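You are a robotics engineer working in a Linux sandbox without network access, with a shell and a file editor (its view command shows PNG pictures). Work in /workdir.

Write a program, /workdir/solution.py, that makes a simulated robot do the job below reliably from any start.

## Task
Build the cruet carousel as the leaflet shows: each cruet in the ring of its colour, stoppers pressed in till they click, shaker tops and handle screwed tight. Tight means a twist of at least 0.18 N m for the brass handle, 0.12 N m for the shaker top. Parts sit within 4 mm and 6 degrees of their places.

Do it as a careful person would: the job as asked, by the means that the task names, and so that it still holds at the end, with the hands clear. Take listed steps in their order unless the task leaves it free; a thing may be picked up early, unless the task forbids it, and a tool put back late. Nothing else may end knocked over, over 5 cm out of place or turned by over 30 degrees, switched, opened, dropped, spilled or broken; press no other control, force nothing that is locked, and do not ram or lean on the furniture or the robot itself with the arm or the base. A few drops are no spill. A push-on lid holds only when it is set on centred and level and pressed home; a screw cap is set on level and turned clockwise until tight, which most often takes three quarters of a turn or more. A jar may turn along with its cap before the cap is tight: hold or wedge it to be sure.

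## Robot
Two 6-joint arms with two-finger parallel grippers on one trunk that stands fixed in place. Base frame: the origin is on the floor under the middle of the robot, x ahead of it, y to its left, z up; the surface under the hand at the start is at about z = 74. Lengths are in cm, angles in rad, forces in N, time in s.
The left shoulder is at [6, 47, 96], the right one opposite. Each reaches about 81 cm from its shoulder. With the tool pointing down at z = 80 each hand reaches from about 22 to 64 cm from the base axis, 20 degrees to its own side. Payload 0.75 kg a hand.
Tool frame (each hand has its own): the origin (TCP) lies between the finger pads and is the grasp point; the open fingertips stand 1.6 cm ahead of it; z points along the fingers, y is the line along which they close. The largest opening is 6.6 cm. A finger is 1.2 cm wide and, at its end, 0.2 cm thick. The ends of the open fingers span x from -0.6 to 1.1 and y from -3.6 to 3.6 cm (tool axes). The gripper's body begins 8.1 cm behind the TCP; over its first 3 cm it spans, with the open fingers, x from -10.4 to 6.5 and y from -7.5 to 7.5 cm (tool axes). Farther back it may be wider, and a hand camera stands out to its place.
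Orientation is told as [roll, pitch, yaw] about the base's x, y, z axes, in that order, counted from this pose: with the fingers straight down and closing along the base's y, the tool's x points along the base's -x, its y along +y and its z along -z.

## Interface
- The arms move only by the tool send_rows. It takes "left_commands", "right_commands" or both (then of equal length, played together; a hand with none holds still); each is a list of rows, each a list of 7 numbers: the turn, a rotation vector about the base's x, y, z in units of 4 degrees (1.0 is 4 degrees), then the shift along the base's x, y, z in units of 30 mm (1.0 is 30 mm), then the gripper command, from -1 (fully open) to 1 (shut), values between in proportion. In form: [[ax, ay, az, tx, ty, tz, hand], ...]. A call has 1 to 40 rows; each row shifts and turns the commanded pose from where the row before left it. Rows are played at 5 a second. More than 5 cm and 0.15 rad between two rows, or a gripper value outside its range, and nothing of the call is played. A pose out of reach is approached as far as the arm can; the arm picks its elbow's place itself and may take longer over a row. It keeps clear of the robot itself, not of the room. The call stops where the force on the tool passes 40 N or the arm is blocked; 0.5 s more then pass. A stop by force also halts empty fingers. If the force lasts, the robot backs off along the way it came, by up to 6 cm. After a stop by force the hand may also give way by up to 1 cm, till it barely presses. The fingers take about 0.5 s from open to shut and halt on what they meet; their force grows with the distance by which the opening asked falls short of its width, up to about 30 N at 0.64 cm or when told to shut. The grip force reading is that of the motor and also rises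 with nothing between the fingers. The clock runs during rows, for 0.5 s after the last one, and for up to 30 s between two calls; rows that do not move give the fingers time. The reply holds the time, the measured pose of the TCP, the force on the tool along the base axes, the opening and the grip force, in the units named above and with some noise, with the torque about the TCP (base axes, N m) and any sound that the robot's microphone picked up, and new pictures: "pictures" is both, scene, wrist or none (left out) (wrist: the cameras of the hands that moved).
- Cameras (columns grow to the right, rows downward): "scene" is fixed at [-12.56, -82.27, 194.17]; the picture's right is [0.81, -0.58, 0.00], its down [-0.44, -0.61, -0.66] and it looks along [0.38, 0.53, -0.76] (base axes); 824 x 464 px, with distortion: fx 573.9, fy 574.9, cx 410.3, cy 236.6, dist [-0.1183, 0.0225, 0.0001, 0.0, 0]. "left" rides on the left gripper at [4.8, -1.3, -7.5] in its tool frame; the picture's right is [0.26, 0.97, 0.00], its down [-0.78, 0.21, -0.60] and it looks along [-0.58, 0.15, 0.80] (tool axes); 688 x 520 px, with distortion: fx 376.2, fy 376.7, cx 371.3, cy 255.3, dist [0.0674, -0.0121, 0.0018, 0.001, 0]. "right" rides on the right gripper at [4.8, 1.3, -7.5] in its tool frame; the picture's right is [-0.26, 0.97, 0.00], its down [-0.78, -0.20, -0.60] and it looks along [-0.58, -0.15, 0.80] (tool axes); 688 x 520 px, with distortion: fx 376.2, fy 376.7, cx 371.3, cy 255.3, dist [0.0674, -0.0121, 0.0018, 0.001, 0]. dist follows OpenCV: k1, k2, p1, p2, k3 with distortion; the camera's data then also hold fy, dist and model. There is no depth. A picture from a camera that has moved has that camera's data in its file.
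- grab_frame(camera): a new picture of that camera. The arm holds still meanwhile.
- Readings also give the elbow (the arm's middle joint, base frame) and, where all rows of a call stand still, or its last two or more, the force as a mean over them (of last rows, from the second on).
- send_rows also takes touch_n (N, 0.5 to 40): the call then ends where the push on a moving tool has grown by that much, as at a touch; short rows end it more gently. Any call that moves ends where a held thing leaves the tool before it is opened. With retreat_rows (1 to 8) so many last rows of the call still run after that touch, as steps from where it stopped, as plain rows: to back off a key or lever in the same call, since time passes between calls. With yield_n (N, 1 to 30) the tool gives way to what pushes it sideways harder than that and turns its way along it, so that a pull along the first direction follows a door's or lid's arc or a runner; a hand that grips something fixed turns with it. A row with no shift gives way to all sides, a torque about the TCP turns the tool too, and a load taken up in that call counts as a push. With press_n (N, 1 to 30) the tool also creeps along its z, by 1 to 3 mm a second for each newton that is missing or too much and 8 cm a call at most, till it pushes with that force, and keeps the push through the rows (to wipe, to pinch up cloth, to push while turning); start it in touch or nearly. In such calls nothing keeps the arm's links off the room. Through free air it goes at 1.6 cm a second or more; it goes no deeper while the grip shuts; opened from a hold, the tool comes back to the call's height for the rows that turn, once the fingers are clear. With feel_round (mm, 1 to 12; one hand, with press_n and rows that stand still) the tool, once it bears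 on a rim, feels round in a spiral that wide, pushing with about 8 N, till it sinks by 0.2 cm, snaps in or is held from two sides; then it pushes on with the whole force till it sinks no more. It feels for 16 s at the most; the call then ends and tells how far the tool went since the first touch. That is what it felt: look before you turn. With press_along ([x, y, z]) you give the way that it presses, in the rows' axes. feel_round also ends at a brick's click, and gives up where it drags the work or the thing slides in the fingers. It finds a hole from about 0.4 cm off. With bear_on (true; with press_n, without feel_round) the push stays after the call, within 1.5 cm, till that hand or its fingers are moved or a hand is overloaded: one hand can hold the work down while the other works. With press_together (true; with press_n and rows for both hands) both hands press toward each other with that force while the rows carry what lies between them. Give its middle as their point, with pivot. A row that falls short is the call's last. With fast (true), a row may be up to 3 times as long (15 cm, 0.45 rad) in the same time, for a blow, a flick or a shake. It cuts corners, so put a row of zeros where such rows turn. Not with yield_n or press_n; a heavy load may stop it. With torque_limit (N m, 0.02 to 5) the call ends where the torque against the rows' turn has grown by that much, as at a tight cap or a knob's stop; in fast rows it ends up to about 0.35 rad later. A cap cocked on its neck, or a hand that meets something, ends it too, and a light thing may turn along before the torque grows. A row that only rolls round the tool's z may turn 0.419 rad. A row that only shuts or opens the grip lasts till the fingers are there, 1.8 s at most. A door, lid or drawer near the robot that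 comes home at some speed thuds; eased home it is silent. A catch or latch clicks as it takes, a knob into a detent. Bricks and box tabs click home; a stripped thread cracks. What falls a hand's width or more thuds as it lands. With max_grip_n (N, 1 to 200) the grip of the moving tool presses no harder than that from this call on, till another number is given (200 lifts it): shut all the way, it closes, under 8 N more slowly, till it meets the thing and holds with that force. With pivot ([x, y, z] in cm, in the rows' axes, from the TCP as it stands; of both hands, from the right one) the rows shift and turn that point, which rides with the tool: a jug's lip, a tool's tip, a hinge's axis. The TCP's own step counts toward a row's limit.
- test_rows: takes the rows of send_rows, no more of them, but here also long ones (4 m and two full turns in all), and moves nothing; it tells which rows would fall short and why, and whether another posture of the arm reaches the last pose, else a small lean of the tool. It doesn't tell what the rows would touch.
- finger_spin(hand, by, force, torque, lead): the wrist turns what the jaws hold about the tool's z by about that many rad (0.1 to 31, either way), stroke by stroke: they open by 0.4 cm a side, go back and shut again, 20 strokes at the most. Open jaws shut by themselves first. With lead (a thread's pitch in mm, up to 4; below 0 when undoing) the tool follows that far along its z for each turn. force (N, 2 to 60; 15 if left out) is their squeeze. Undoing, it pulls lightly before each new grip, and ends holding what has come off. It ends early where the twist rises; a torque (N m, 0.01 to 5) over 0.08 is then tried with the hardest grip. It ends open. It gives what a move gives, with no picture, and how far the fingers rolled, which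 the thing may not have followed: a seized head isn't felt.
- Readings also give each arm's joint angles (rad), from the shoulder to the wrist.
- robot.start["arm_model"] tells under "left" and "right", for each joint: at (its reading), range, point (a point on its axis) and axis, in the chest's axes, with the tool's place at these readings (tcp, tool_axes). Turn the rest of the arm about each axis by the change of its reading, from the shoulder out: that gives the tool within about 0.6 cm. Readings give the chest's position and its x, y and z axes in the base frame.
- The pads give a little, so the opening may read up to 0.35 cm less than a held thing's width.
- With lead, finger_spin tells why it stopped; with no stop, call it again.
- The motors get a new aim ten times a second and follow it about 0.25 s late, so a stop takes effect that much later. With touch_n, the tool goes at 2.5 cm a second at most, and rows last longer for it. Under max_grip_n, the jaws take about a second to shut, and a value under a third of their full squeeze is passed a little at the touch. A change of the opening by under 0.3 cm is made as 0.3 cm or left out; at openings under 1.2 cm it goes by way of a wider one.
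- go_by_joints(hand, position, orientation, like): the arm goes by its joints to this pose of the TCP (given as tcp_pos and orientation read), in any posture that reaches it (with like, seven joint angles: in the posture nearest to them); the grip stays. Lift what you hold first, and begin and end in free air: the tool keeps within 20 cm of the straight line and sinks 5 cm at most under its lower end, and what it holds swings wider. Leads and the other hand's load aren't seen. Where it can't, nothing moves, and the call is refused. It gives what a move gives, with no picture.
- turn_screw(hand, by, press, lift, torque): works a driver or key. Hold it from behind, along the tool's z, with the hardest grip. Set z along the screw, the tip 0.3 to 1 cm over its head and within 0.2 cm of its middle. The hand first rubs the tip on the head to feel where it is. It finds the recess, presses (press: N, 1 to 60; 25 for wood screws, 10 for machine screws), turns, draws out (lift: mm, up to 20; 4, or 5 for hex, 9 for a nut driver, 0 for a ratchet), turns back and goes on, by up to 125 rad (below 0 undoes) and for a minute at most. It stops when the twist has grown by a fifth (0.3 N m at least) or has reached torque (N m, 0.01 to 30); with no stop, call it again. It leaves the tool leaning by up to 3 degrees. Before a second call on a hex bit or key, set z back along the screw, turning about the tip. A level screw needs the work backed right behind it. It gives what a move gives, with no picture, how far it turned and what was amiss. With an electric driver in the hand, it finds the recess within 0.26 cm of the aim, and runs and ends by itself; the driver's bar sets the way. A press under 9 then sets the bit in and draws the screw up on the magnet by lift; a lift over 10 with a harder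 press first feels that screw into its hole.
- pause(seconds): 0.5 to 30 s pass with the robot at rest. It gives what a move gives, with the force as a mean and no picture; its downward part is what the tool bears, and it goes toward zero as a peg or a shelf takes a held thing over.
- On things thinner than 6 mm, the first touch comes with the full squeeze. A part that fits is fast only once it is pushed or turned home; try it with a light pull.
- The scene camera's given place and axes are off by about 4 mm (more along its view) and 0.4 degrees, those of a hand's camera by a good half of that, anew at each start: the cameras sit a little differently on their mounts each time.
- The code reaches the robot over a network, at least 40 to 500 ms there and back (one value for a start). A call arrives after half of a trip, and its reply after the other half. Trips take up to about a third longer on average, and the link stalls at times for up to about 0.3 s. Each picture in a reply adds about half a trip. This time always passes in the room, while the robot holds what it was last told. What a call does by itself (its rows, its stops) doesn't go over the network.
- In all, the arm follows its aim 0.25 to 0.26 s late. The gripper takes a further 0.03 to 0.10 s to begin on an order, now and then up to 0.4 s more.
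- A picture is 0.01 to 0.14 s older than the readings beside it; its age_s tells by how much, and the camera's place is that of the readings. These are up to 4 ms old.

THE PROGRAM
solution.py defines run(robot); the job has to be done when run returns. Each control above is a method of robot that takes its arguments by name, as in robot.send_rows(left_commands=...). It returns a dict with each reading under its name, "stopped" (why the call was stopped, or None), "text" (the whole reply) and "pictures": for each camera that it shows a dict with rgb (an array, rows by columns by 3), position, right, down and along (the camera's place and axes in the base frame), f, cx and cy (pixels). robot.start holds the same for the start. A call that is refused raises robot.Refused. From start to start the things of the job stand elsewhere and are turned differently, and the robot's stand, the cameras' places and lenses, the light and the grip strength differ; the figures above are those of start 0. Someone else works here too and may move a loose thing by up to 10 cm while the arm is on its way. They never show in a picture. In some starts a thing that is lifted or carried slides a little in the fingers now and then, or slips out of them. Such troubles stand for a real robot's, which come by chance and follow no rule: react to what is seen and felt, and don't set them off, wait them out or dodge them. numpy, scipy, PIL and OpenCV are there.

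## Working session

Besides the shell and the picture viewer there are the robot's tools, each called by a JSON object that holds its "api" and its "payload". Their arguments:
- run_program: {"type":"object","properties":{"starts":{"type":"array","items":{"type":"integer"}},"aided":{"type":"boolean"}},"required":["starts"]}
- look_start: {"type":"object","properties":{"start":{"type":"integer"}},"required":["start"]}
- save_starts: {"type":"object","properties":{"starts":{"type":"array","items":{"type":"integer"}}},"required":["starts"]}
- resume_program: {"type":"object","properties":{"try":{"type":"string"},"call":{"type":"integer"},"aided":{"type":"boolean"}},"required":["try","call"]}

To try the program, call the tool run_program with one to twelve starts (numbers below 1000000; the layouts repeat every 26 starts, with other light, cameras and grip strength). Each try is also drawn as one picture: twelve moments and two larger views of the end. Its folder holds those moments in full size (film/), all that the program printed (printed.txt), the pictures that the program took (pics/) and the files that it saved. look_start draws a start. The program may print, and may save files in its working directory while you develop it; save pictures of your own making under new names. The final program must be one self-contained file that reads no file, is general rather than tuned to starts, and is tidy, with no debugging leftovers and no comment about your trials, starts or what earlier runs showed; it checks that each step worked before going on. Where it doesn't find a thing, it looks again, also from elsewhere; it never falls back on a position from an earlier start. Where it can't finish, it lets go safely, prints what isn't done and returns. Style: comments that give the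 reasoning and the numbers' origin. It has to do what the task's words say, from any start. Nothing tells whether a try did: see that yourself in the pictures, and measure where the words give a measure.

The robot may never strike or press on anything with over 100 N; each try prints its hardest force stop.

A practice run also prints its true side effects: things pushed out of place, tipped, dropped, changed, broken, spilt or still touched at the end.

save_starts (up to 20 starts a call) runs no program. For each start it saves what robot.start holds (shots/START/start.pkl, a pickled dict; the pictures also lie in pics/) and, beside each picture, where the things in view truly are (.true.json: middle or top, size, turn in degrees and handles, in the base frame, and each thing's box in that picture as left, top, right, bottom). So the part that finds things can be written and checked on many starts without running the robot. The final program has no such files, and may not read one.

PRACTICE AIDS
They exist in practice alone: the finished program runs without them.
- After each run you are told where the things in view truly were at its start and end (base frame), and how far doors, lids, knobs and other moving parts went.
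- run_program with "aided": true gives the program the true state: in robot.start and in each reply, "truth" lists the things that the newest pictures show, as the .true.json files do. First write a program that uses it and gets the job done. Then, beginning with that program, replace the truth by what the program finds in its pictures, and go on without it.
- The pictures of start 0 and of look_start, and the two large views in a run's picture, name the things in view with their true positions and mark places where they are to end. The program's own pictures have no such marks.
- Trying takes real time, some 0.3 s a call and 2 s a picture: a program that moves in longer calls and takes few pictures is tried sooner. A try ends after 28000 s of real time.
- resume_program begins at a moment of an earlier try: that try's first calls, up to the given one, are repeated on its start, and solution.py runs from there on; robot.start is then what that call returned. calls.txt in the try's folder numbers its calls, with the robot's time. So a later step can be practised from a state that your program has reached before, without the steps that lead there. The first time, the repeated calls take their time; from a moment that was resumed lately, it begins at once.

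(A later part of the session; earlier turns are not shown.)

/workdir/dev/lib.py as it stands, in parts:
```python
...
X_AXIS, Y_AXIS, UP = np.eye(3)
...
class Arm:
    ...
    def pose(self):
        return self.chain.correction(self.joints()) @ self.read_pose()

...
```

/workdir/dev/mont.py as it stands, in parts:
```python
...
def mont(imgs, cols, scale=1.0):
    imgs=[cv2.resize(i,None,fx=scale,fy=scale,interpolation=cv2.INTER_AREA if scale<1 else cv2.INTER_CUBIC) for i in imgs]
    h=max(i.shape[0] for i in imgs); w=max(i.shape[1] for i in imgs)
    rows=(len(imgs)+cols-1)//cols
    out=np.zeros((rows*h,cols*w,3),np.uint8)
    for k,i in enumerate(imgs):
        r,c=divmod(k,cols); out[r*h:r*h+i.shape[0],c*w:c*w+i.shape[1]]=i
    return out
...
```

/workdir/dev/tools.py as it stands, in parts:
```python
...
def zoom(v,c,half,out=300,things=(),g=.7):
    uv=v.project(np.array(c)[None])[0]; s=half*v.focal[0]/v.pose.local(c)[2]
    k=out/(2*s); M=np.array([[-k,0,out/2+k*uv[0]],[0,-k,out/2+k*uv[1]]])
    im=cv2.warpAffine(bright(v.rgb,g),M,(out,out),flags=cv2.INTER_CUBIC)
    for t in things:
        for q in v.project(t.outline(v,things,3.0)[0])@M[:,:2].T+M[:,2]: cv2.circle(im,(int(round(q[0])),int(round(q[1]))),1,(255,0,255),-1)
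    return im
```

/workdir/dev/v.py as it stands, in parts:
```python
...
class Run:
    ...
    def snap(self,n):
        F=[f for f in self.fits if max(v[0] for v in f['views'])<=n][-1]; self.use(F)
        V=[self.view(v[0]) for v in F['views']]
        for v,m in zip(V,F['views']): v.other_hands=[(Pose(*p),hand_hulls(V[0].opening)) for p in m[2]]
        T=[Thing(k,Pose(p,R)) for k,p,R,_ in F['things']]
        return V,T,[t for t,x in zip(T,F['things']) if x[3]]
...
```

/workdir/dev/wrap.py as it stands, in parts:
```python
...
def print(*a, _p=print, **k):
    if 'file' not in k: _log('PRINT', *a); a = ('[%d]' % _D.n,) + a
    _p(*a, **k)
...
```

View /workdir/runs/032_start55/film.png

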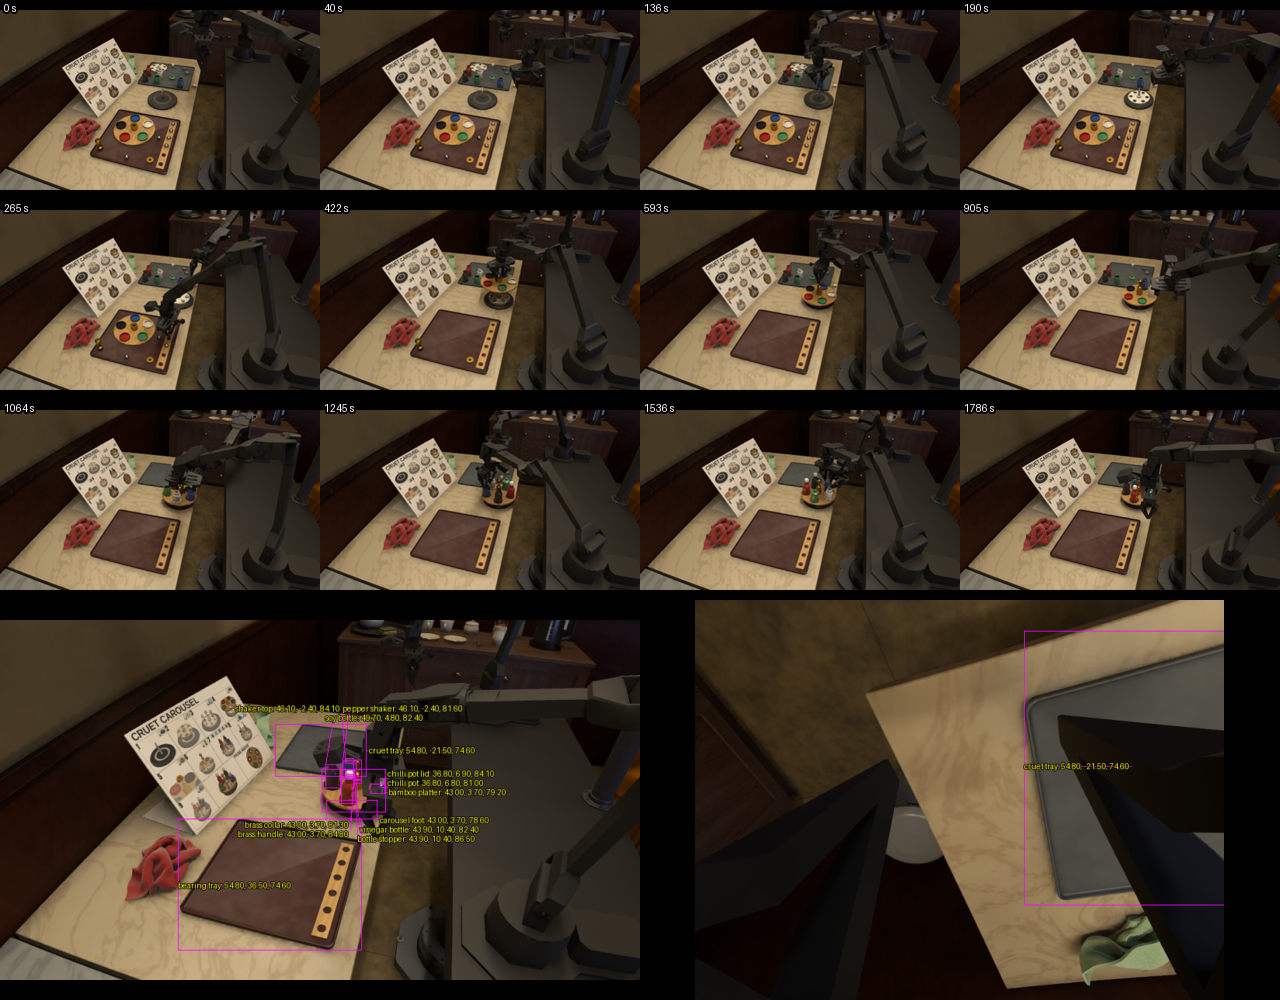

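```bash
cd /workdir/dev; cat v.py; for s in 55 57 59 60 61 62 63 64 66 71; do ls ../runs/032_start$s/pics | grep png | tail -3 | tr '\n' ' '; echo; done; W=170 ./lg 032.61 899 990
```

```text
from tools import *
def allp(f):
    out=[]
    with open(f,'rb') as h:
        while True:
            try: out.append(pickle.load(h))
            except EOFError: return out
class Run:
    def __init__(self,name):
        self.dir=glob.glob(f'/workdir/runs/{name}')[0]; self.s=int(self.dir.split('start')[1])
        self.meta={d['n']:d for d in allp(self.dir+'/views.pkl')}; self.fits=allp(self.dir+'/fits.pkl') if os.path.exists(self.dir+'/fits.pkl') else []
        self.st=start_of(self.s%26); self.C={h:Chain(self.st,h) for h in('left','right')}
        if self.fits: self.use(self.fits[0])
    def calls(self): return {c[0]:c for c in allp(self.dir+'/calls.pkl')}
    def use(self,F):
        for h,c in self.C.items(): c.errors,c.white=F['arms'][h]
    def view(self,n):
        d=self.meta[n]; R=d['read'][1]; f=sorted(glob.glob(self.dir+'/pics/*.png'),key=lambda x:int(os.path.basename(x).split('_')[0]))[-len(self.meta):][list(self.meta).index(n)]
        assert d['side'] in f; rgb=cv2.imread(f)[:,:,::-1]
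        pic=dict(rgb=rgb,position=d['read'][0],right=R[:,0],down=R[:,1],along=R[:,2],f=d['focal'][0],fy=d['focal'][1],cx=d['centre'][0],cy=d['centre'][1],dist=d['dist'])
        v=View(pic,self.C[d['side']],d['q'],Pose(*d['tool']),d['opening']); v.h=d['side']; v.n=n; return v
    def snap(self,n):
        F=[f for f in self.fits if max(v[0] for v in f['views'])<=n][-1]; self.use(F)
        V=[self.view(v[0]) for v in F['views']]
        for v,m in zip(V,F['views']): v.other_hands=[(Pose(*p),hand_hulls(V[0].opening)) for p in m[2]]
        T=[Thing(k,Pose(p,R)) for k,p,R,_ in F['things']]
        return V,T,[t for t,x in zip(T,F['things']) if x[3]]
    def job(self,step):
        import lib
        f=glob.glob(f'{self.dir}/st/s_{step}_*.pkl')[0]
        class U(pickle.Unpickler):
            def persistent_load(s,i): return getattr(lib,i[1]) if i[0]=='class' else None if i[0]=='robot' else KINDS[i[1]]
        return U(open(f,'rb')).load()[2]
if __name__=='__main__':
    ims=[]; half=float(sys.argv[1])
    for a in sys.argv[2:]:
        name,ns=a.split(':'); R=Run(name.replace('.','_start'))
        for n in map(int,ns.split(',')):
            V,T,L=R.snap(n)
            for v in V[:2]:
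                for things in ((),T):
                    im=zoom(v,L[0].middle(),half,320,things) if half else (overlay(v,T) if things else None)
                    if im is not None: cv2.putText(im,f'{name}:{v.n}{v.h[0]}',(3,12),0,.45,(0,255,255),1); ims.append(im)
    cv2.imwrite('/workdir/v/a.png',mont(ims,4 if half else 2))
974_left.png 991_right.png 994_left.png 
990_right.png 991_left.png 999_right.png 
932_right.png 934_right.png 936_right.png 
992_left.png 997_right.png 998_left.png 
984_right.png 985_left.png 999_right.png 
992_left.png 994_left.png 996_left.png 
970_left.png 972_left.png 974_left.png 
989_right.png 991_right.png 993_right.png 
987_left.png 991_right.png 992_left.png 
987_right.png 998_left.png 999_right.png 
 899 1698.2 fit foot 0.23 plat 0.46 coll 0.20 hand 0.29 salt 0.44 pepp 0.39 chil 0.29 soy 0.38 vine 0.08 lid 0.42 stop 0.00 stop 0.40 top 0.44 [0.2 0.3 1.3]
 899 1698.2 fit top 0.63 [-0.5 -0.4 1. ]
 899 1698.2 .measure top True off [-0.5 -0.4 5.2] tilt 1.8
 899 1698.2 == STEP 27 fasten the top cpu 102 MB 269 min 46.5
 899 1698.2 >screw top[41.18 -1.14 83.75]
 899 1698.2 >present top[41.18 -1.14 83.75]
 899 1698.2 >spin 0.00 0.22
 899 1698.2 >screw_stroke top[41.18 -1.14 83.75]
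 899 1698.2 <screw_stroke stroke(2.08 r top -2.60 [41.28 -1.28 86.2 ]/0.20) 
 899 1698.2 >hover_over R top[41.18 -1.14 83.75] [38] 4.32
 901 1706.5 .watch L[27.63 12.93 98.31]/0.55
 904 1712.3 fit foot 0.22 plat 0.51 coll 0.38 hand 0.38 salt 0.45 pepp 0.26 chil 0.14 soy 0.36 vine 0.32 lid 0.27 stop 0.29 stop 0.23 top 0.32 [-0. -0.9 1.6]
 904 1712.3 fit top 0.69 [-0.4 -1.3 1.2]
 904 1712.3 .measure top True off [-0.4 -1.3 6.6] tilt 2.5
 904 1712.3 <hover_over [-0.05 -0.14 0.15] 
 905 1715.2 .push R miss [-0.8 0. -3. ] F [11.1 13.1 -0.3] z 86.85
 906 1716.3 .push R miss [-0.2 -0.3 -0.3] F [12. 12.9 -1.1] z 86.35
 907 1717.5 .shut w 3.28 grip 31.5
 908 1723.7 .bear R miss [-5. 0.4 0.2] F [ -6.1 -10.5 6.2] n 19 f 7 w 3.26 tw 0.004
 908 1723.7 .turn turned 2.59 surplus 0.00 loose True
 911 1727.4 >screw_stroke top[41.13 -1.29 83.9 ]/3deg
 911 1727.4 <screw_stroke stroke(2.08 r top -2.60 [41.23 -1.42 86.35]/0.20) 
 911 1727.4 >hover_over R top[41.13 -1.29 83.9 ]/3deg [38] 4.32
 911 1727.4 .watch L[27.44 13.17 98.29]/0.55
 914 1734.3 fit foot 0.37 plat 0.50 coll 0.42 hand 0.40 salt 0.42 pepp 0.44 chil 0.28 soy 0.35 vine 0.49 lid 0.52 stop 0.00 stop 0.42 top 0.41 [ 0.4 -0.3 1.5]
 914 1734.3 fit top 0.61 [ 0.3 -0.8 0.6]
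 914 1734.3 .measure top True off [ 0.3 -0.8 4.4] tilt 2.4
 914 1734.3 <hover_over [-0.45 -0.73 -0.17] 
 915 1737.5 .push R miss [ 1.4 -2.5 -7.9] F [10.2 12.5 -0.9] z 88.68
 916 1738.9 .push R miss [-1.9 1.4 0.8] F [10.7 11.9 -1.3] z 86.68
 917 1740.5 .push R miss [-1.9 -1.4 -0.2] F [-3.8 -5.4 -0.2] z 86.18
 918 1742.2 .shut w 3.31 grip 30.9
 919 1747.6 .bear R miss [-4.5 -1.7 0. ] F [-3.8 -8.4 6.5] n 19 f 7 w 3.30 tw 0.009
 919 1747.6 .turn turned 5.18 surplus 0.00 loose True
 922 1751.4 >screw_stroke top[40.68 -2.02 83.73]/2deg
 922 1751.4 <screw_stroke stroke(2.79 r top -3.00 [40.72 -2.06 86.14]/0.10) 
 922 1751.4 >hover_over R top[40.68 -2.02 83.73]/2deg [44] 4.32
 922 1751.4 .watch L[27.42 13.18 98.41]/0.55
 925 1757.6 fit foot 0.43 plat 0.44 coll 0.39 hand 0.37 salt 0.32 pepp 0.47 chil 0.26 soy 0.34 vine 0.38 lid 0.53 stop 0.00 stop 0.11 top 0.45 [ 0.5 -0.5 1.1]
 925 1757.6 fit top 0.58 [ 0.8 -0.4 1.5]
 925 1757.6 .measure top True off [ 0.8 -0.4 3.3] tilt 2.6
 925 1757.6 <hover_over [-0.21 -0.96 -0.22] 
 926 1760.7 .push R miss [ 0.1 -0.3 -14.4] F [11.2 13.7 -0.2] z 88.42
 927 1761.8 .push R miss [ 0.3 -0.2 0.8] F [ 8.5 12.4 -1.4] z 86.42
 928 1763.0 .push R miss [ 0.9 -0.9 3.3] F [3. 3.2 1.6] z 85.92
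 929 1764.2 .push R miss [-0.9 -0.4 -0.2] F [-7.1 -9.9 -0.2] z 85.92
 930 1765.4 .shut w 3.28 grip 30.9
 931 1771.4 .bear R miss [-3.3 -2. 0.4] F [-3.1 -7.7 7.9] n 22 f 7 w 3.28 tw -0.033
 931 1771.4 .turn turned 8.19 surplus 0.00 loose True
 934 1775.6 >screw_stroke top[40.47 -2.98 83.51]/3deg
 934 1775.6 <screw_stroke stroke(3.15 r top -5.20 [40.42 -2.99 85.86]/0.00) 
 934 1775.6 >hover_over R top[40.47 -2.98 83.51]/3deg [75] 4.32
 936 1785.4 .watch L[21.23 -0.35 97.6 ]/0.55
 939 1792.5 fit foot 0.21 plat 0.42 coll 0.00 hand 0.47 salt 0.37 pepp 0.47 chil 0.35 soy 0.51 vine 0.38 lid 0.40 stop 0.02 stop 0.51 top 0.36 [0.6 1. 0.8]
 939 1792.5 fit top 0.68 [1.1 0.3 2.4]
 939 1792.5 .measure top True off [1.1 0.3 3.4] tilt 1.3
 939 1792.5 <hover_over [-0.25 -0.98 -0.17] 
 940 1795.4 .push R miss [2.2 0.8 4.8] F [6.3 9.3 4.3] z 86.20
 941 1797.2 .push R miss [ 4. -0.4 9. ] F [ 0.7 -0.4 13.1] z 85.70
 942 1799.0 .push R miss [ -8.3 1. -12.9] F [-1.8 -2.2 3.3] z 85.70
 943 1800.7 .shut w 3.97 grip 30.5
 943 1800.7 PRINT Looking again, since the fingers missed the top.
 943 1800.7 == STEP 28 check cpu 107 MB 269 min 49.9
 956 1828.2 fit foot 0.00 plat 0.55 coll 0.47 hand 0.54 salt 0.45 pepp 0.30 chil 0.35 soy 0.41 vine 0.29 lid 0.41 stop 0.43 stop 0.65 top 0.43 [-0.6 0.2 1.1]
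 956 1828.2 fit hand 0.59 [ 0.5 -0.4 -0.3]
 956 1828.2 .measure handle True off [ 0.5 -0.4 -0.1] tilt 0.1
 956 1828.2 fit salt 0.65 [-0. 0.4 -0.2]
 956 1828.2 .measure salt True off [-0. 0.4 1.2] tilt 0.6
 956 1828.2 fit lid 0.66 [ 0.5 -0.6 -0.2]
 956 1828.2 .measure lid True off [ 0.5 -0.6 1.2] tilt 0.3
 956 1828.2 == STEP 29 fasten the top cpu 109 MB 269 min 50.7
 956 1828.2 >screw top[40.65 -2.29 83.29]
 956 1828.2 >present top[40.65 -2.29 83.29]
 956 1828.2 >spin 0.00 0.22
 956 1828.2 >screw_stroke top[40.65 -2.29 83.29]
 956 1828.2 <screw_stroke stroke(3.14 r top -5.20 [40.6 -2.31 85.64]/0.00) 
 956 1828.2 >hover_over R top[40.65 -2.29 83.29] [75] 4.32
 958 1839.2 .watch L[21.38 0.38 97.12]/0.55
 961 1846.4 fit foot 0.36 plat 0.40 coll 0.22 hand 0.36 salt 0.32 pepp 0.50 chil 0.18 soy 0.30 vine 0.23 lid 0.39 stop 0.13 stop 0.32 top 0.36 [0.1 0.4 1.5]
 961 1846.4 fit top 0.66 [1. 0.1 1.5]
 961 1846.4 .measure top True off [1. 0.1 2.1] tilt 2.7
 961 1846.4 <hover_over [ 0.1 -0.09 0.18] 
 962 1849.0 .push R miss [ 0.6 -1.1 -6. ] F [ 9.5 13.5 -1.1] z 86.33
 963 1850.2 .shut w 3.30 grip 31.1
 964 1852.2 .bear R miss [-1. -0.2 -1.7] F [ 3.3 5.1 13.5] n 2 f 7 w 3.28 tw 0.013
 964 1852.2 .turn turned 8.40 surplus 0.00 loose True
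 967 1856.4 >hold_shaker top[40.74 -2.38 83.48]/3deg
 967 1856.4 >present top[40.74 -2.38 83.48]/3deg
 967 1856.4 >spin 0.00 0.22
 969 1868.3 >bend_over L [52. 38. 99.]/1.43
 970 1871.5 .bend_over L miss [-0.4 -1.5 -3.2] F [ 1.1 -0.7 3.1] q [ 0.21 0.09 2.38 -0.02 -0.73 0.02]
 972 1877.6 .push L miss [ 0.8 -0.1 1.1] F [-2.6 3.4 4. ] z 82.20
 973 1879.2 .push L miss [0.2 0.8 0.2] F [-3.3 3.3 4.1] z 81.70
 974 1881.0 .shut w 3.84 grip 30.5
 975 1881.0 HOLD L miss [0.8 0.4 0.3] F [-2. 2.7 2.1] q [ 1.04 0.86 1.78 0.3 -0.94 -0.14]
 976 1882.8 >screw_stroke top[40.63 -2.33 83.28]
 976 1882.8 <screw_stroke stroke(1.46 r top -1.40 [40.58 -2.32 85.63]/0.00) 
 976 1882.8 >hover_over R top[40.63 -2.33 83.28] [21] 4.32
 976 1882.8 .watch none
 978 1889.8 fit top 0.35 [-0.1 -0.7 0.3]
 978 1889.8 fit top 0.55 [ 0.2 -0.3 0.1]
 978 1889.8 .measure top True off [ 1.2 -2.3 3.9] tilt 2.6
 978 1889.8 <hover_over [ 0.12 -0.23 0. ] 
 979 1891.6 .push R miss [ 1.8 -1.9 -5.8] F [10. 12.9 -0.6] z 86.13
 980 1893.3 .shut w 3.26 grip 31.3
 981 1895.1 .bear R miss [ 0.9 -1.4 -0.5] F [ 0.8 -1.2 12.4] n 1 f 7 w 3.26 tw 0.043
 982 1897.1 .bear R miss [ 0.6 -1.8 -0.6] F [ 1.5 0.9 12.4] n 2 f 7 w 3.26 tw -0.005
 983 1899.1 .bear R miss [ 0.5 -1.9 -0.7] F [-5.3 -7.2 11.8] n 2 f 7 w 3.26 tw 0.138
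 984 1900.9 .bear R miss [ 0.5 -1.8 -0.7] F [-1.4 -1.3 12.1] n 1 f 7 w 3.26 tw 0.099
 985 1902.7 .bear R miss [ 0.3 -1.7 -0.7] F [-1. -2.4 10.7] n 1 f 7 w 3.26 tw 0.167
 986 1904.5 .bear R miss [-0. -1.8 -0.8] F [-5. -7.4 11.4] n 1 f 7 w 3.26 tw 0.205
 987 1906.3 .bear R miss [-0.1 -1.8 -0.9] F [ 1.3 0.2 12.9] n 1 f 7 w 3.26 tw 0.201
 988 1908.1 .bear R miss [-0.2 -1.8 -0.9] F [-1.3 -3.2 11.2] n 1 f 7 w 3.26 tw 0.213
 989 1909.9 .bear R miss [-0.2 -2.1 -1.1] F [-2.8 -6.2 11.2] n 1 f 7 w 3.26 tw 0.396
 989 1909.9 .turn turned 9.31 surplus 0.41 loose False
```

```bash
cd /workdir/dev; W=170 ./lg 032.61 1078 1097; python v.py 5 032.61:939,961,1092
```

```text
1078 2115.4 .bear R miss [-3.2 -3. -1.2] F [-2.1 -3.8 8.8] n 24 f 7 w 3.30 tw 0.069
1078 2115.4 .turn turned 8.40 surplus 0.00 loose True
1081 2119.0 >hold_shaker top[40.28 -3.26 83.54]/3deg
1081 2119.0 >present top[40.28 -3.26 83.54]/3deg
1081 2119.0 >spin 0.00 0.22
1083 2128.9 >bend_over L [52. 38. 99.]/1.43
1084 2132.3 .bend_over L miss [-0.5 -1.5 -3.5] F [0.1 0. 3.4] q [ 0.21 0.09 2.38 -0.02 -0.73 0.02]
1086 2138.9 .push L miss [ 1.6 0.6 -0.6] F [-3.1 3.3 4.5] z 82.20
1087 2140.1 .push L miss [ 0.7 1.3 -0.1] F [-3. 3.7 3.7] z 81.70
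1088 2141.8 .shut w 3.82 grip 31.0
1089 2141.8 HOLD L miss [-1.1 -1.1 0.3] F [-2.2 2.3 2.4] q [ 0.94 0.87 1.77 -0.15 -0.93 0.09]
1090 2143.6 >screw_stroke top[40.3 -3.26 83.28]
1090 2143.6 <screw_stroke stroke(1.57 r top -1.80 [40.36 -3.26 85.69]/0.10) 
1090 2143.6 >hover_over R top[40.3 -3.26 83.28] [27] 4.32
1090 2143.6 .watch none
1092 2150.6 fit top 0.13 [ 0.5 -0.2 0.6]
1092 2150.6 fit top 0.58 [ 0.1 -0.1 0.3]
1092 2150.6 .measure top True off [ 2.1 -9.1 4.1] tilt 2.7
1092 2150.6 <hover_over [ 0.21 -0.91 0. ] 
1093 2152.7 .push R miss [-3.9 7.4 6.3] F [ 5.4 12.1 5.5] z 86.19
1094 2154.9 .push R miss [-4.1 7.4 10.8] F [ 1.7 8.5 19.4] z 85.69
1095 2157.2 .push R miss [-5.5 5.1 10. ] F [-7.6 -1.8 21.6] z 85.69
1096 2162.8 .shut w 0.18 grip 31.3
1096 2162.8 PRINT Looking again, since the fingers missed the top.
1096 2162.8 == STEP 33 check cpu 129 MB 269 min 62.0
```

View /workdir/v/a.png

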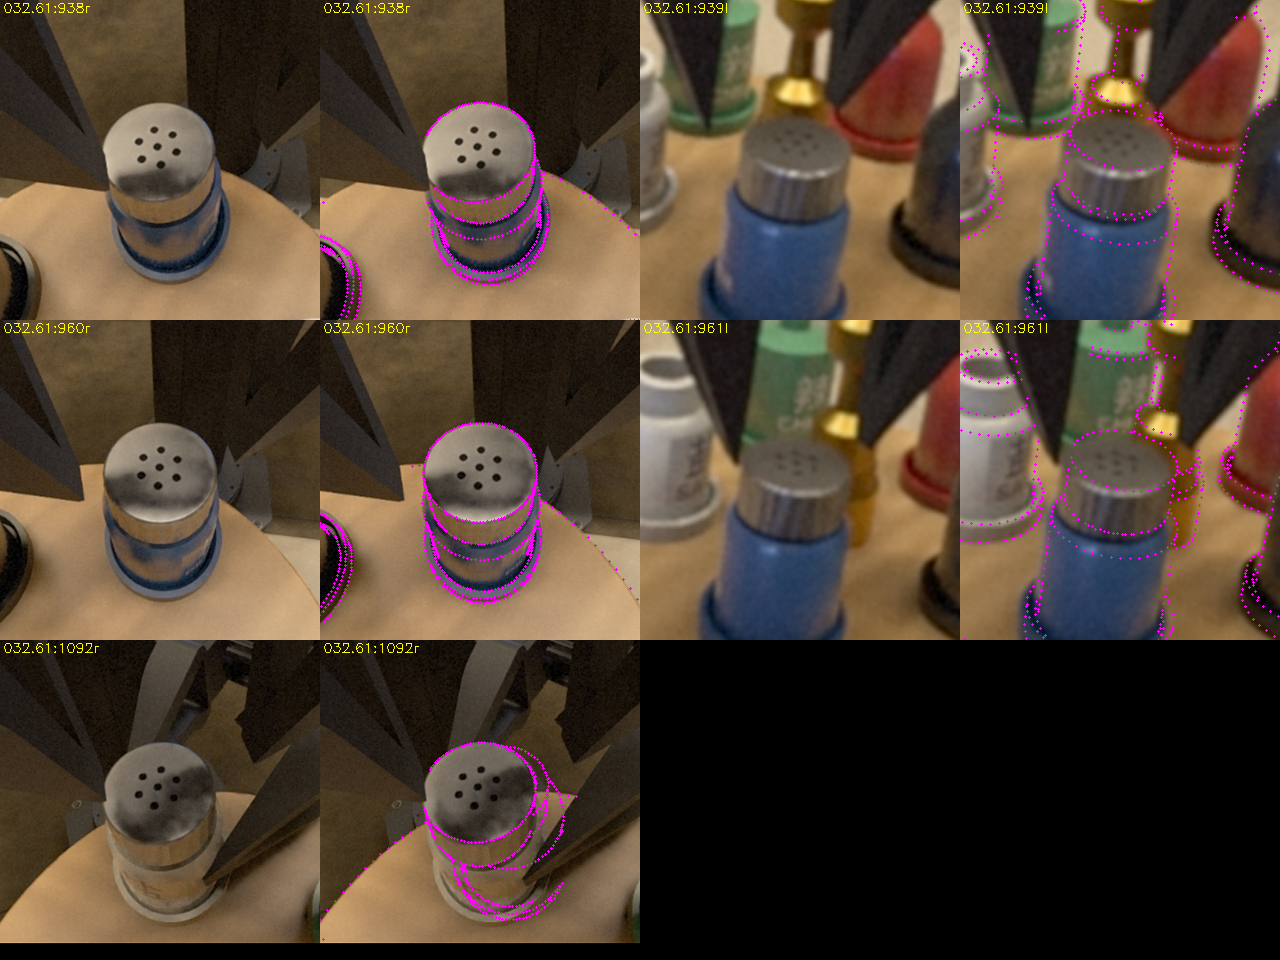

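```bash
cd /workdir; cat > dev/z1.py <<'EOF'
import re,glob,sys,numpy as np
for d in sorted(glob.glob('/workdir/runs/%s*'%sys.argv[1])):
    L=open(d+'/log.txt').read().splitlines(); out=[]; hold=[]
    for i,l in enumerate(L):
        if '<hover_over' in l:
            sh=np.array(re.search(r'\[(.*)\]',l).group(1).split(),float); P=[]
            for m in L[i+1:i+8]:
                if '.push' in m: P.append(np.array(re.search(r'miss \[(.*?)\]',m).group(1).split(),float))
                else: break
            if P and (np.linalg.norm(sh[:2])>.55 or max(np.linalg.norm(p[:2]) for p in P)>4): out.append('%s sh %.1f miss %s'%(l.split()[0],np.linalg.norm(sh[:2])*10,' '.join('%.1f'%np.linalg.norm(p[:2]) for p in P)))
        if 'HOLD' in l:
            m=next(m for m in L[i:] if '.measure top' in m); P=[re.search(r'miss (\[.*?\])',x).group(1) for x in L[i-5:i+1] if 'miss' in x and 'bend' not in x]
            hold.append('   HOLD %s %s -> %s'%(l.split()[0],' '.join(P),m.split('measure top')[1]))
    print(d[-7:],' | '.join(out)); print('\n'.join(hold))
EOF
python dev/z1.py 032_; cd dev; W=170 ./lg 032.71 971 1012
```

```text
start55 835 sh 6.1 miss 1.2
   HOLD 832 [0.6 0.  1.3] [-2.9  2.5  0.4] [-1.4  1.8  0.5] ->  True off [-3.2  5.2  2.6] tilt 1.6
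   HOLD 931 [ 0.5  1.2 -0.6] [-0.9  1.2 -0.6] [0.3 0.4 0.1] ->  True off [-1.8  3.4  1.5] tilt 0.6
start57 563 sh 7.1 miss 0.8 2.6 3.0 | 583 sh 6.6 miss 1.4 1.5 0.8
   HOLD 972 [1.4 0.4 0.5] [0.  0.2 0. ] [0.2 0.  0.2] ->  True off [-0.2 -0.9  2.8] tilt 2.3
   HOLD 1082 [ 3.3  2.6 -0.6] [-0.6 -0.6  0.5] [ 0.1 -1.1  0.9] ->  True off [ 0.4 -3.6  3.8] tilt 2.2
start59 
   HOLD 731 [ 0.2 -0.4 -0.1] [-0.4 -1.   0.9] [ 0.5 -1.5  1.2] ->  True off [-0.4 -1.5  2.4] tilt 3.0
   HOLD 845 [ 1.7  1.4 -0.3] [-1.3 -0.8  0.4] [ 0.5 -0.4  0.8] ->  True off [-1.   0.2  3.4] tilt 2.8
start60 
   HOLD 861 [1.  0.8 0.1] [-0.2 -0.4  0.5] [-0.6 -1.1  0.4] ->  True off [ 0.2 -1.1  2.2] tilt 2.7
   HOLD 967 [ 2.  -1.4 -0. ] [-0.9  0.4 -0.6] [-0.6  0.8 -0.4] ->  True off [-1.   2.7  3.3] tilt 1.0
start61 914 sh 8.6 miss 2.9 2.4 2.4 | 925 sh 9.8 miss 0.3 0.4 1.3 1.0 | 939 sh 10.1 miss 2.3 4.0 8.4 | 1092 sh 9.3 miss 8.4 8.5 7.5
   HOLD 975 [ 0.8 -0.1  1.1] [0.2 0.8 0.2] [0.8 0.4 0.3] ->  True off [ 1.2 -2.3  3.9] tilt 2.6
   HOLD 1089 [ 1.6  0.6 -0.6] [ 0.7  1.3 -0.1] [-1.1 -1.1  0.3] ->  True off [ 2.1 -9.1  4.1] tilt 2.7
   HOLD 1118 [-0.1  2.1  0.5] [2.1 1.7 0.6] [2.3 0.9 0.1] ->  True off [1.7 0.3 3.8] tilt 2.6
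start62 
   HOLD 798 [ 1.5  0.8 -0.1] [ 1.2 -0.1  0.9] [1.  0.3 1. ] ->  True off [-0.1  1.5  2.4] tilt 0.4
   HOLD 903 [-0.1 -0.2  1. ] [-0.5  0.8  0.6] [-0.7  0.8  0.2] ->  True off [-1.7  4.2  2.6] tilt 1.5
start63 
   HOLD 774 [-0.  -0.6 -1.3] [-0.1  0.6 -1. ] [-0.2  0.8 -0.9] ->  True off [-1.6  2.2  3.6] tilt 1.0
   HOLD 881 [-1.3 -3.8  0.6] [ 1.4  0.3 -0. ] [ 1.3  0.8 -0.1] ->  True off [0.1 0.9 0.5] tilt 3.0
start64 729 sh 0.5 miss 4.1 1.4
   HOLD 772 [0.3 1.9 0.8] [ 0.5 -0.2  1.1] [ 1.2 -1.1  1.7] ->  True off [ 1.  -1.5  3.2] tilt 2.8
   HOLD 894 [-1.6  1.4  1.2] [1.4 0.8 0.1] [ 1.   0.4 -0. ] ->  True off [ 2.2 -2.1  3.9] tilt 1.3
start66 977 sh 6.9 miss 2.1
   HOLD 861 [-1.8  0.2 -0.7] [ 0.7 -0.3  0.3] [ 0.2 -0.8  0.5] ->  True off [ 1.3 -5.2  3.6] tilt 2.3
   HOLD 974 [ 0.5  1.  -0.1] [-1.5 -0.5  1.3] [-1.7 -1.7  1.7] ->  True off [ 0.2 -6.9  3.7] tilt 1.7
start71 938 sh 6.0 miss 1.6 0.9 1.3
   HOLD 850 [-0.1  1.8 -0.6] [ 0.  -0.4  1.7] [ 0.9  0.3 -1.2] [ 1.6  0.6 -1.8] ->  True off [0.9 1.8 2.6] tilt 2.1
   HOLD 954 [-1.3  0.1 -0.5] [-0.3 -0.9  0.5] [ 2.3 -0.6  1.4] ->  True off [0.7 1.6 4. ] tilt 2.9
   HOLD 1012 [-0.8  0.3  1.4] [-1.1  0.2 -0.7] [ 0.1  0.1 -0.2] ->  True off [-0.3 -0.6  2.3] tilt 2.4
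 971 1911.7 .bear R miss [-2.4 -1.2 -1.6] F [0. 0. 4.4] n 1 f 7 w 3.23 tw 0.393
 971 1911.7 .turn turned 9.87 surplus 0.53 loose False
 974 1916.8 >withdraw L
 979 1929.9 >bend_over L [33. 40. 97.]/0.00
 980 1933.1 .bend_over L miss [-2.9 1.7 -9.1] F [ 1.8 0.4 -3.9] q [ 0.24 -0.2 2.12 0.05 1.22 0.27]
 980 1933.1 <screw None cpu 9
 980 1933.1 == STEP 31 check cpu 111 MB 267 min 57.2
 990 1947.1 fit foot 0.00 plat 0.55 coll 0.29 hand 0.33 pepp 0.29 salt 0.34 chil 0.36 soy 0.39 vine 0.22 lid 0.54 stop 0.37 stop 0.39 top 0.30 top 0.45 [-0.1 -0.5 1.
 990 1947.1 fit hand 0.57 [ 0.7 0.2 -1. ]
 990 1947.1 .measure handle True off [0.7 0.2 0.4] tilt 0.0
 990 1947.1 fit lid 0.69 [ 0.4 1. -0.6]
 990 1947.1 .measure lid True off [0.4 1. 0.4] tilt 0.2
 990 1947.1 fit top 0.55 [-1.4 -1.5 2.4]
 990 1947.1 .measure top True off [-1.4 -1.5 3.4] tilt 0.5
 990 1947.1 fit top 0.56 [-0.8 -0. 0.3]
 990 1947.1 .measure top True off [-0.8 -0. 1.3] tilt 1.5
 990 1947.1 == STEP 32 fasten the top cpu 113 MB 267 min 57.5
 990 1947.1 >screw top[42.08 5.73 83.24]
 990 1947.1 >hold_shaker top[42.08 5.73 83.24]
 990 1947.1 >present top[42.08 5.73 83.24]
 990 1947.1 >spin 1.31 0.22
 990 1947.1 >spin_stroke 1.31
 990 1947.1 <spin_stroke stroke(1.31 r pepper 1.31 [35.26 2.18 82.18]/0.00) 
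 990 1947.1 >hover_over R pepper[34.91 2.18 78.58] [20] 5.60
 992 1958.2 .watch L[20.53 4.82 91.84]/0.56
 995 1963.5 fit foot 0.34 plat 0.49 coll 0.29 hand 0.43 pepp 0.28 salt 0.25 chil 0.36 soy 0.28 vine 0.24 lid 0.43 stop 0.31 stop 0.27 top 0.34 top 0.49 [-0.1 -0.3 
 995 1963.5 <hover_over [-0.02 -0.01 0.06] 
 996 1967.7 .push R miss [-1.9 -1.3 -0.7] F [1.6 2.8 2.3] z 82.84
 997 1968.9 .push R miss [-0.2 -0.8 -1.5] F [-1.2 -2. 1.7] z 82.34
 998 1970.8 .shut w 3.86 grip 33.0
 999 1976.4 .bear R miss [ 0.8 -0.2 -2.8] F [ 5.3 7.8 -0.6] n 20 f 6 w 3.86 tw 0.025
1004 1981.2 fit foot 0.42 plat 0.45 coll 0.30 hand 0.45 pepp 0.30 salt 0.22 chil 0.27 soy 0.29 vine 0.35 lid 0.43 stop 0.39 stop 0.18 top 0.27 top 0.48 [0.2 0. 0.7
1006 1991.7 >bend_over L [52. 38. 99.]/1.43
1007 1995.0 .bend_over L miss [-0. -0. -3.5] F [0.2 0.6 3.3] q [ 0.18 0.09 2.39 0.04 -0.78 0.03]
1009 2001.6 .push L miss [-0.8 0.3 1.4] F [-1.8 2.9 5.2] z 82.26
1010 2003.2 .push L miss [-1.1 0.2 -0.7] F [-2.6 1.8 4.4] z 81.76
1011 2004.9 .shut w 3.73 grip 33.3
1012 2004.9 HOLD L miss [ 0.1 0.1 -0.2] F [-1. 1.1 2.3] q [ 0.82 0.78 2.04 -0.48 -1.19 0.18]
```

```bash
cd /workdir; for r in runs/032_*; do echo $r $(awk '/== STEP/{c=($6=="check")} c&&/\.measure (top|handle)/{printf "%s:%s %s |", $4, $5, substr($0,index($0,"off")+4)}' $r/log.txt | tr -s ' '); done; cd dev; cat > z2.py <<'EOF'
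from v import *
ims=[]
for d in sorted(glob.glob('/workdir/runs/%s*'%sys.argv[1])):
    R=Run(os.path.basename(d)); V,T,L=R.snap(10**6)
    foot=[t for t in T if t.kind=='foot'][0]
    for v in V[:2]:
        im=zoom(v,foot.pose.p+UP*7,12,320,()); cv2.putText(im,f'{R.s}:{v.n}',(3,12),0,.45,(0,255,255),1); ims.append(im)
cv2.imwrite('/workdir/v/a.png',mont(ims,4))
EOF
python z2.py 032_
```

```text
runs/032_start55 handle:True [ 0.7 -0.7 0.2] tilt 0.2 |handle:True [ 0.6 -0.2 1. ] tilt 0.3 |top:True [-0.2 0.3 2.2] tilt 0.5 |handle:True [ 0.6 -0. -0.5] tilt 0.1 |top:True [ 1.2 -0.6 -0.8] tilt 0.6 |top:True [0.1 0.3 1.3] tilt 0.4 |
runs/032_start57 handle:True [ 0.6 -0.5 0.1] tilt 0.1 |handle:True [0.5 0.4 0.9] tilt 0.1 |handle:True [0.1 0.5 0.9] tilt 0.1 |handle:True [ 0.5 -0.4 -0. ] tilt 0.1 |top:True [-0.3 -1.7 0.7] tilt 3.0 |handle:True [ 0.7 1.1 -0.1] tilt 0.2 |top:True [-0.8 -0.5 2.6] tilt 0.3 |top:True [-1. -0.4 0.5] tilt 1.9 |
runs/032_start59 handle:True [0.8 0.8 0.4] tilt 0.1 |handle:True [0.7 0.4 0.6] tilt 0.0 |top:True [-0.5 -0.4 0.2] tilt 1.8 |handle:True [ 0.5 -0.1 0.8] tilt 0.1 |top:True [-0.9 -0.3 -0.6] tilt 1.8 |top:True [-0.5 -1.3 1.8] tilt 3.1 |
runs/032_start60 handle:True [ 1.5 0.4 -0.5] tilt 0.0 |handle:True [0.7 0.3 0.2] tilt 0.1 |handle:True [ 0.9 -0.3 -0.4] tilt 0.0 |top:True [0.3 0.5 0.1] tilt 1.8 |handle:True [0.5 0.1 0.2] tilt 0.2 |top:True [-0.6 -0.4 1.3] tilt 0.4 |top:True [-0. -0.4 -0.1] tilt 2.9 |
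runs/032_start61 handle:True [0.9 0.1 0. ] tilt 0.1 |handle:True [ 0.5 -0.4 -0.1] tilt 0.1 |handle:True [0.6 0.3 0.5] tilt 0.1 |top:True [0.4 0. 1.5] tilt 1.7 |handle:True [-0.1 -0.2 0.4] tilt 0.1 |top:True [-0.3 -0.9 2.9] tilt 1.4 |handle:True [0.4 0.2 0.8] tilt 0.1 |top:True [ 0.1 -0.5 1.5] tilt 2.1 |top:True [ 0.5 -0.9 2.2] tilt 2.5 |
runs/032_start62 handle:True [ 0.6 -0.4 1.4] tilt 0.1 |handle:True [-0.2 0.3 1.1] tilt 0.1 |top:True [ 0.6 -0.2 1. ] tilt 1.7 |handle:True [ 0.5 -0.2 1.3] tilt 0.2 |top:True [ 0.4 -1.1 0.6] tilt 0.8 |top:True [0.6 1.1 2.2] tilt 2.5 |
runs/032_start63 handle:True [ 0.9 -0.4 1.2] tilt 0.1 |handle:True [-0.2 0.5 0.8] tilt 0.1 |top:True [-0.4 0.4 1.4] tilt 0.6 |handle:True [ 0.1 -0.5 1.2] tilt 0.0 |top:True [ 1. -0.7 0.5] tilt 0.8 |top:True [0.9 0.5 0.5] tilt 1.7 |
runs/032_start64 handle:True [ 1.1 0.6 -0.2] tilt 0.0 |handle:True [ 0.6 0.5 -0.4] tilt 0.1 |top:True [0.4 0.1 0.9] tilt 1.6 |handle:True [-0. 0.4 0.5] tilt 0.3 |top:True [-0.7 -0.8 -1. ] tilt 1.1 |top:True [ 0.3 0.5 -0.9] tilt 0.4 |
runs/032_start66 handle:True [ 0.9 -0.3 -0.2] tilt 0.1 |handle:True [ 0.1 0.3 -0.1] tilt 0.1 |top:True [ 0.7 -0.3 -0.1] tilt 1.5 |handle:True [ 0.6 -0.2 0.1] tilt 0.1 |top:True [-0.4 0.4 2.1] tilt 1.2 |top:True [ 0.2 -0.4 0.9] tilt 2.0 |
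runs/032_start71 handle:True [ 1.1 -0.1 -0.1] tilt 0.0 |handle:True [ 0.7 -0.3 0.5] tilt 0.1 |top:True [-0.4 -1.1 0.7] tilt 2.6 |handle:True [0.7 0.2 0.4] tilt 0.0 |top:True [-1.4 -1.5 3.4] tilt 0.5 |top:True [-0.8 -0. 1.3] tilt 1.5 |handle:True [ 0.5 -0. 0.5] tilt 0.0 |top:True [-0.5 -1.2 1.5] tilt 2.3 |top:True [-0.4 -0.5 -0.2] tilt 1.9 |
```

View /workdir/v/a.png

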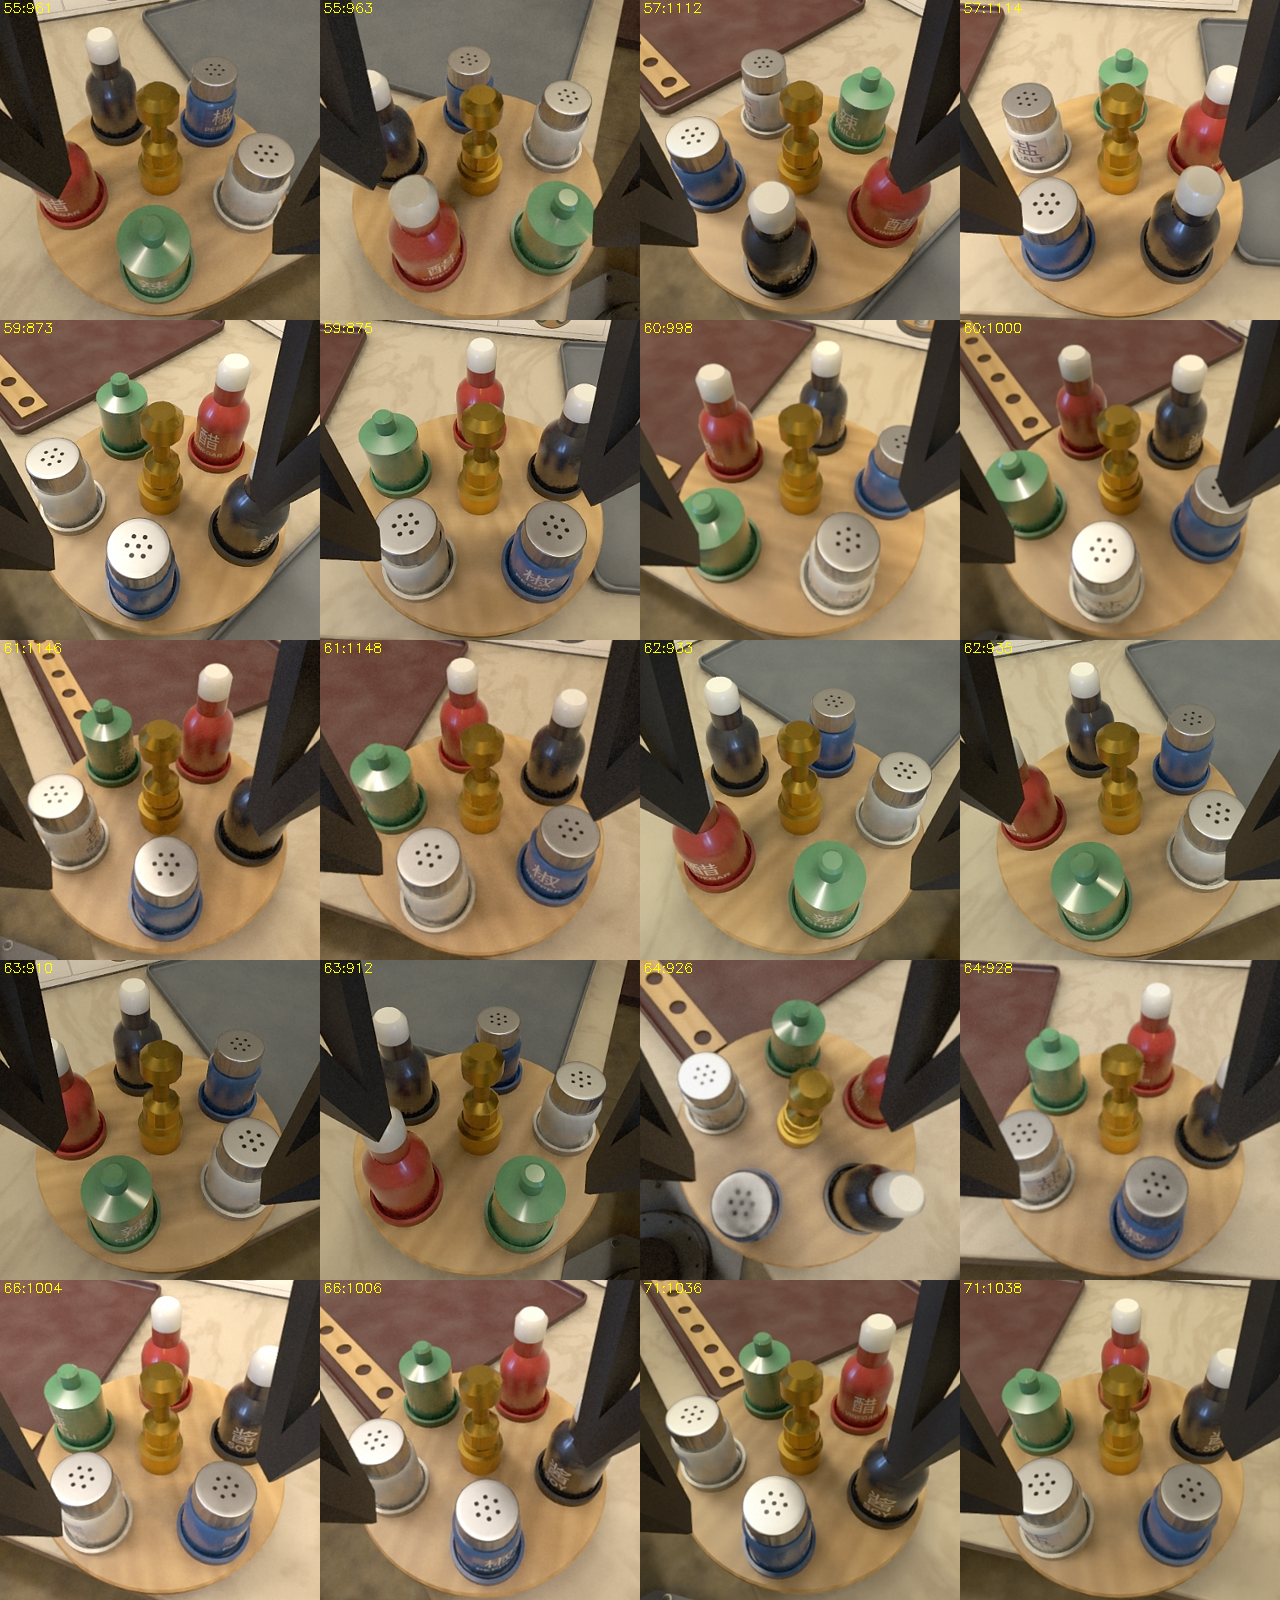

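```bash
cd /workdir/dev; W=150 ./lg 032.57 76 100 | grep -v " fit " | head -30; echo ......; W=150 ./lg 032.57 690 770 | grep -v " fit " | head -90
```

```text
 78 144.1 .push R miss [ 0.6 -1.5 0.4] F [2. 0.4 3.4] z 79.46
 79 145.4 .push R miss [-0.2 -1.9 -0.6] F [1.9 0. 2.2] z 77.96
 80 146.5 .push R miss [-0.7 1.1 -0.3] F [-9.3 -2.6 1.1] z 77.46
 81 147.5 .shut w 2.62 grip 32.3
 82 148.6 >insert R seat[42.29 -0.54 75.55] .
 83 152.3 .watch L[36.31 12.77 93.32]/0.54
 84 154.3 !! stopped in row 4 (right hand): the held thing left the tool; the commanded pose is now the measured one
 85 155.4 PRINT Looking again, since the cage slipped out of the hand.
 85 155.4 == STEP 4 check cpu 27 MB 274 min 4.7
 87 157.5 >miss cage[ 62.65 -33.77 83.97]
 97 171.9 .measure cage False off [-0.2 -0. 15.7] tilt 0.9
 97 171.9 .measure cage False off [-0.2 -0.1 16.4] tilt 0.9
 97 171.9 == STEP 5 mount a cage cpu 28 MB 274 min 5.1
......
 691 1205.0 .look True hold [ 0.34 -0.02 3.59] tilt 0.5 w 3.84
 692 1207.7 .approach R miss [-0.4 -0.2 0. ] F [0.3 2. 2. ] z 83.40
 693 1208.8 .push R miss [-0.8 0.4 -0.7] F [1.3 1. 0.4] z 82.55
 694 1209.6 .push R miss [0. 0.5 2. ] F [1.5 1.5 5.8] z 82.03
 699 1213.6 .measure chilli True off [-0.8 -0.9 0.3] tilt 0.3
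 699 1213.6 == STEP 22 mount a vinegar cpu 78 MB 274 min 33.2
 699 1213.6 >mount vinegar[ 66.35 -22.84 74.5 ] seat[35.88 1.41 78.58] plan(1.84 r 0.45)
 699 1213.6 >pick vinegar[ 66.35 -22.84 74.5 ] plan(1.84 r 0.45)
 703 1222.8 .push R miss [ 1.6 -0.7 2. ] F [0.4 0.8 2.9] z 79.25
 704 1224.5 .push R miss [-2. 0.1 -4.5] F [0.3 1.3 2.2] z 78.75
 705 1226.0 .shut w 3.85 grip 32.9
 706 1227.1 >insert R seat[35.88 1.41 78.58] .
 707 1228.2 .watch L[26.44 12.38 90.02]/0.55
 708 1230.8 !! stopped in row 6 (right hand): the held thing left the tool; the commanded pose is now the measured one
 709 1231.9 PRINT Looking again, since the vinegar slipped out of the hand.
 709 1231.9 == STEP 23 check cpu 79 MB 274 min 33.6
 711 1234.0 >miss vinegar[ 66.58 -22.74 90.5 ]
 721 1247.6 .measure vinegar False off [ 3.1 -1.2 -0.7] tilt 17.1
 721 1247.6 .measure handle True off [0.5 0.4 0.9] tilt 0.1
 721 1247.6 .measure pepper True off [ 0.7 -0.8 -0.7] tilt 0.5
 721 1247.6 .measure salt True off [ 0.1 -0.5 0.6] tilt 1.0
 721 1247.6 .measure soy True off [ 0.5 0.3 -0.1] tilt 0.6
 721 1247.6 .measure chilli True off [-0.7 -0.4 1. ] tilt 0.2
 721 1247.6 .measure vinegar False off [ 3.3 -1.1 -0.9] tilt 17.1
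 721 1247.6 <review None cpu 6
 721 1247.6 == STEP 24 mount a vinegar cpu 85 MB 274 min 34.1
 729 1266.2 >spot v vinegar 1
 729 1266.2 <spot [vinegar[ 64.71 -21.97 76.5 ]/90deg] 
 729 1266.2 >set_up vinegar[ 64.71 -21.97 76.5 ]/90deg
 729 1266.2 >pick vinegar[ 64.71 -21.97 76.5 ]/90deg plan(1.31 r 0.91)
 733 1276.3 .approach R miss [ 0.9 -0.9 0.3] F [2.6 1.2 2.3] z 81.70
 734 1278.2 .approach R miss [-0.8 -0.7 1.3] F [-5. -4.2 1.5] z 81.70
 735 1279.1 .push R miss [-0.7 -1.4 -0.2] F [-9.9 -7.9 1.3] z 81.70
 736 1281.5 .push R miss [-0.3 1.8 -0.4] F [-8. -7. 3.5] z 77.20
 737 1282.6 .push R miss [-0.1 0. 1.2] F [1. 0.1 2.4] z 76.70
 738 1284.2 .shut w 3.82 grip 32.7
 739 1285.2 >put_down R [ 54.9 -32.58 74.5 ]/3.14 .
 740 1288.5 !! stopped in row 11 (right hand): the held thing left the tool; the commanded pose is now the measured one
 741 1289.6 PRINT Looking again, since the vinegar slipped out of the hand.
 741 1289.6 == STEP 25 check cpu 87 MB 274 min 35.1
 743 1291.7 >miss vinegar[ 60.44 -28.7 78.5 ]/47deg
 752 1307.1 .measure vinegar False off [-1.3 -1.3 0.4] tilt 12.0
 752 1307.1 .measure handle True off [0.1 0.5 0.9] tilt 0.1
 752 1307.1 .measure pepper True off [ 0.5 -0. -1.1] tilt 0.6
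 752 1307.1 .measure salt True off [ 1. -0.4 0.6] tilt 0.1
 752 1307.1 .measure soy True off [ 0.4 0.3 -0.6] tilt 0.3
 752 1307.1 .measure chilli True off [-0.6 -0.6 1.4] tilt 0.3
 752 1307.1 .measure vinegar False off [-0.1 -0.5 0.4] tilt 0.2
 752 1307.1 == STEP 26 mount a vinegar cpu 92 MB 274 min 35.5
 760 1322.4 >spot v vinegar 1
 760 1322.4 <spot [vinegar[ 61.41 -28.21 76.5 ]/90deg] 
 760 1322.4 >set_up vinegar[ 61.41 -28.21 76.5 ]/90deg
 760 1322.4 >pick vinegar[ 61.41 -28.21 76.5 ]/90deg plan(1.80 r 0.91)
 764 1332.3 .push R miss [-0.6 -1.3 -1.4] F [-5.9 -4.8 1.5] z 81.70
 765 1334.6 .push R miss [ 1. -1. 2.8] F [-5.8 -3.1 2.2] z 77.20
 766 1336.2 .push R miss [ 0.8 -1.2 -1.1] F [-8.5 -6. 3.3] z 76.70
 767 1337.8 .shut w 3.82 grip 33.4
 768 1338.8 >put_down R [ 54.9 -32.58 74.5 ]/3.14 .
 770 1344.2 .look True hold [-2.74 0.05 2.14] tilt 1.0 w 3.82
```

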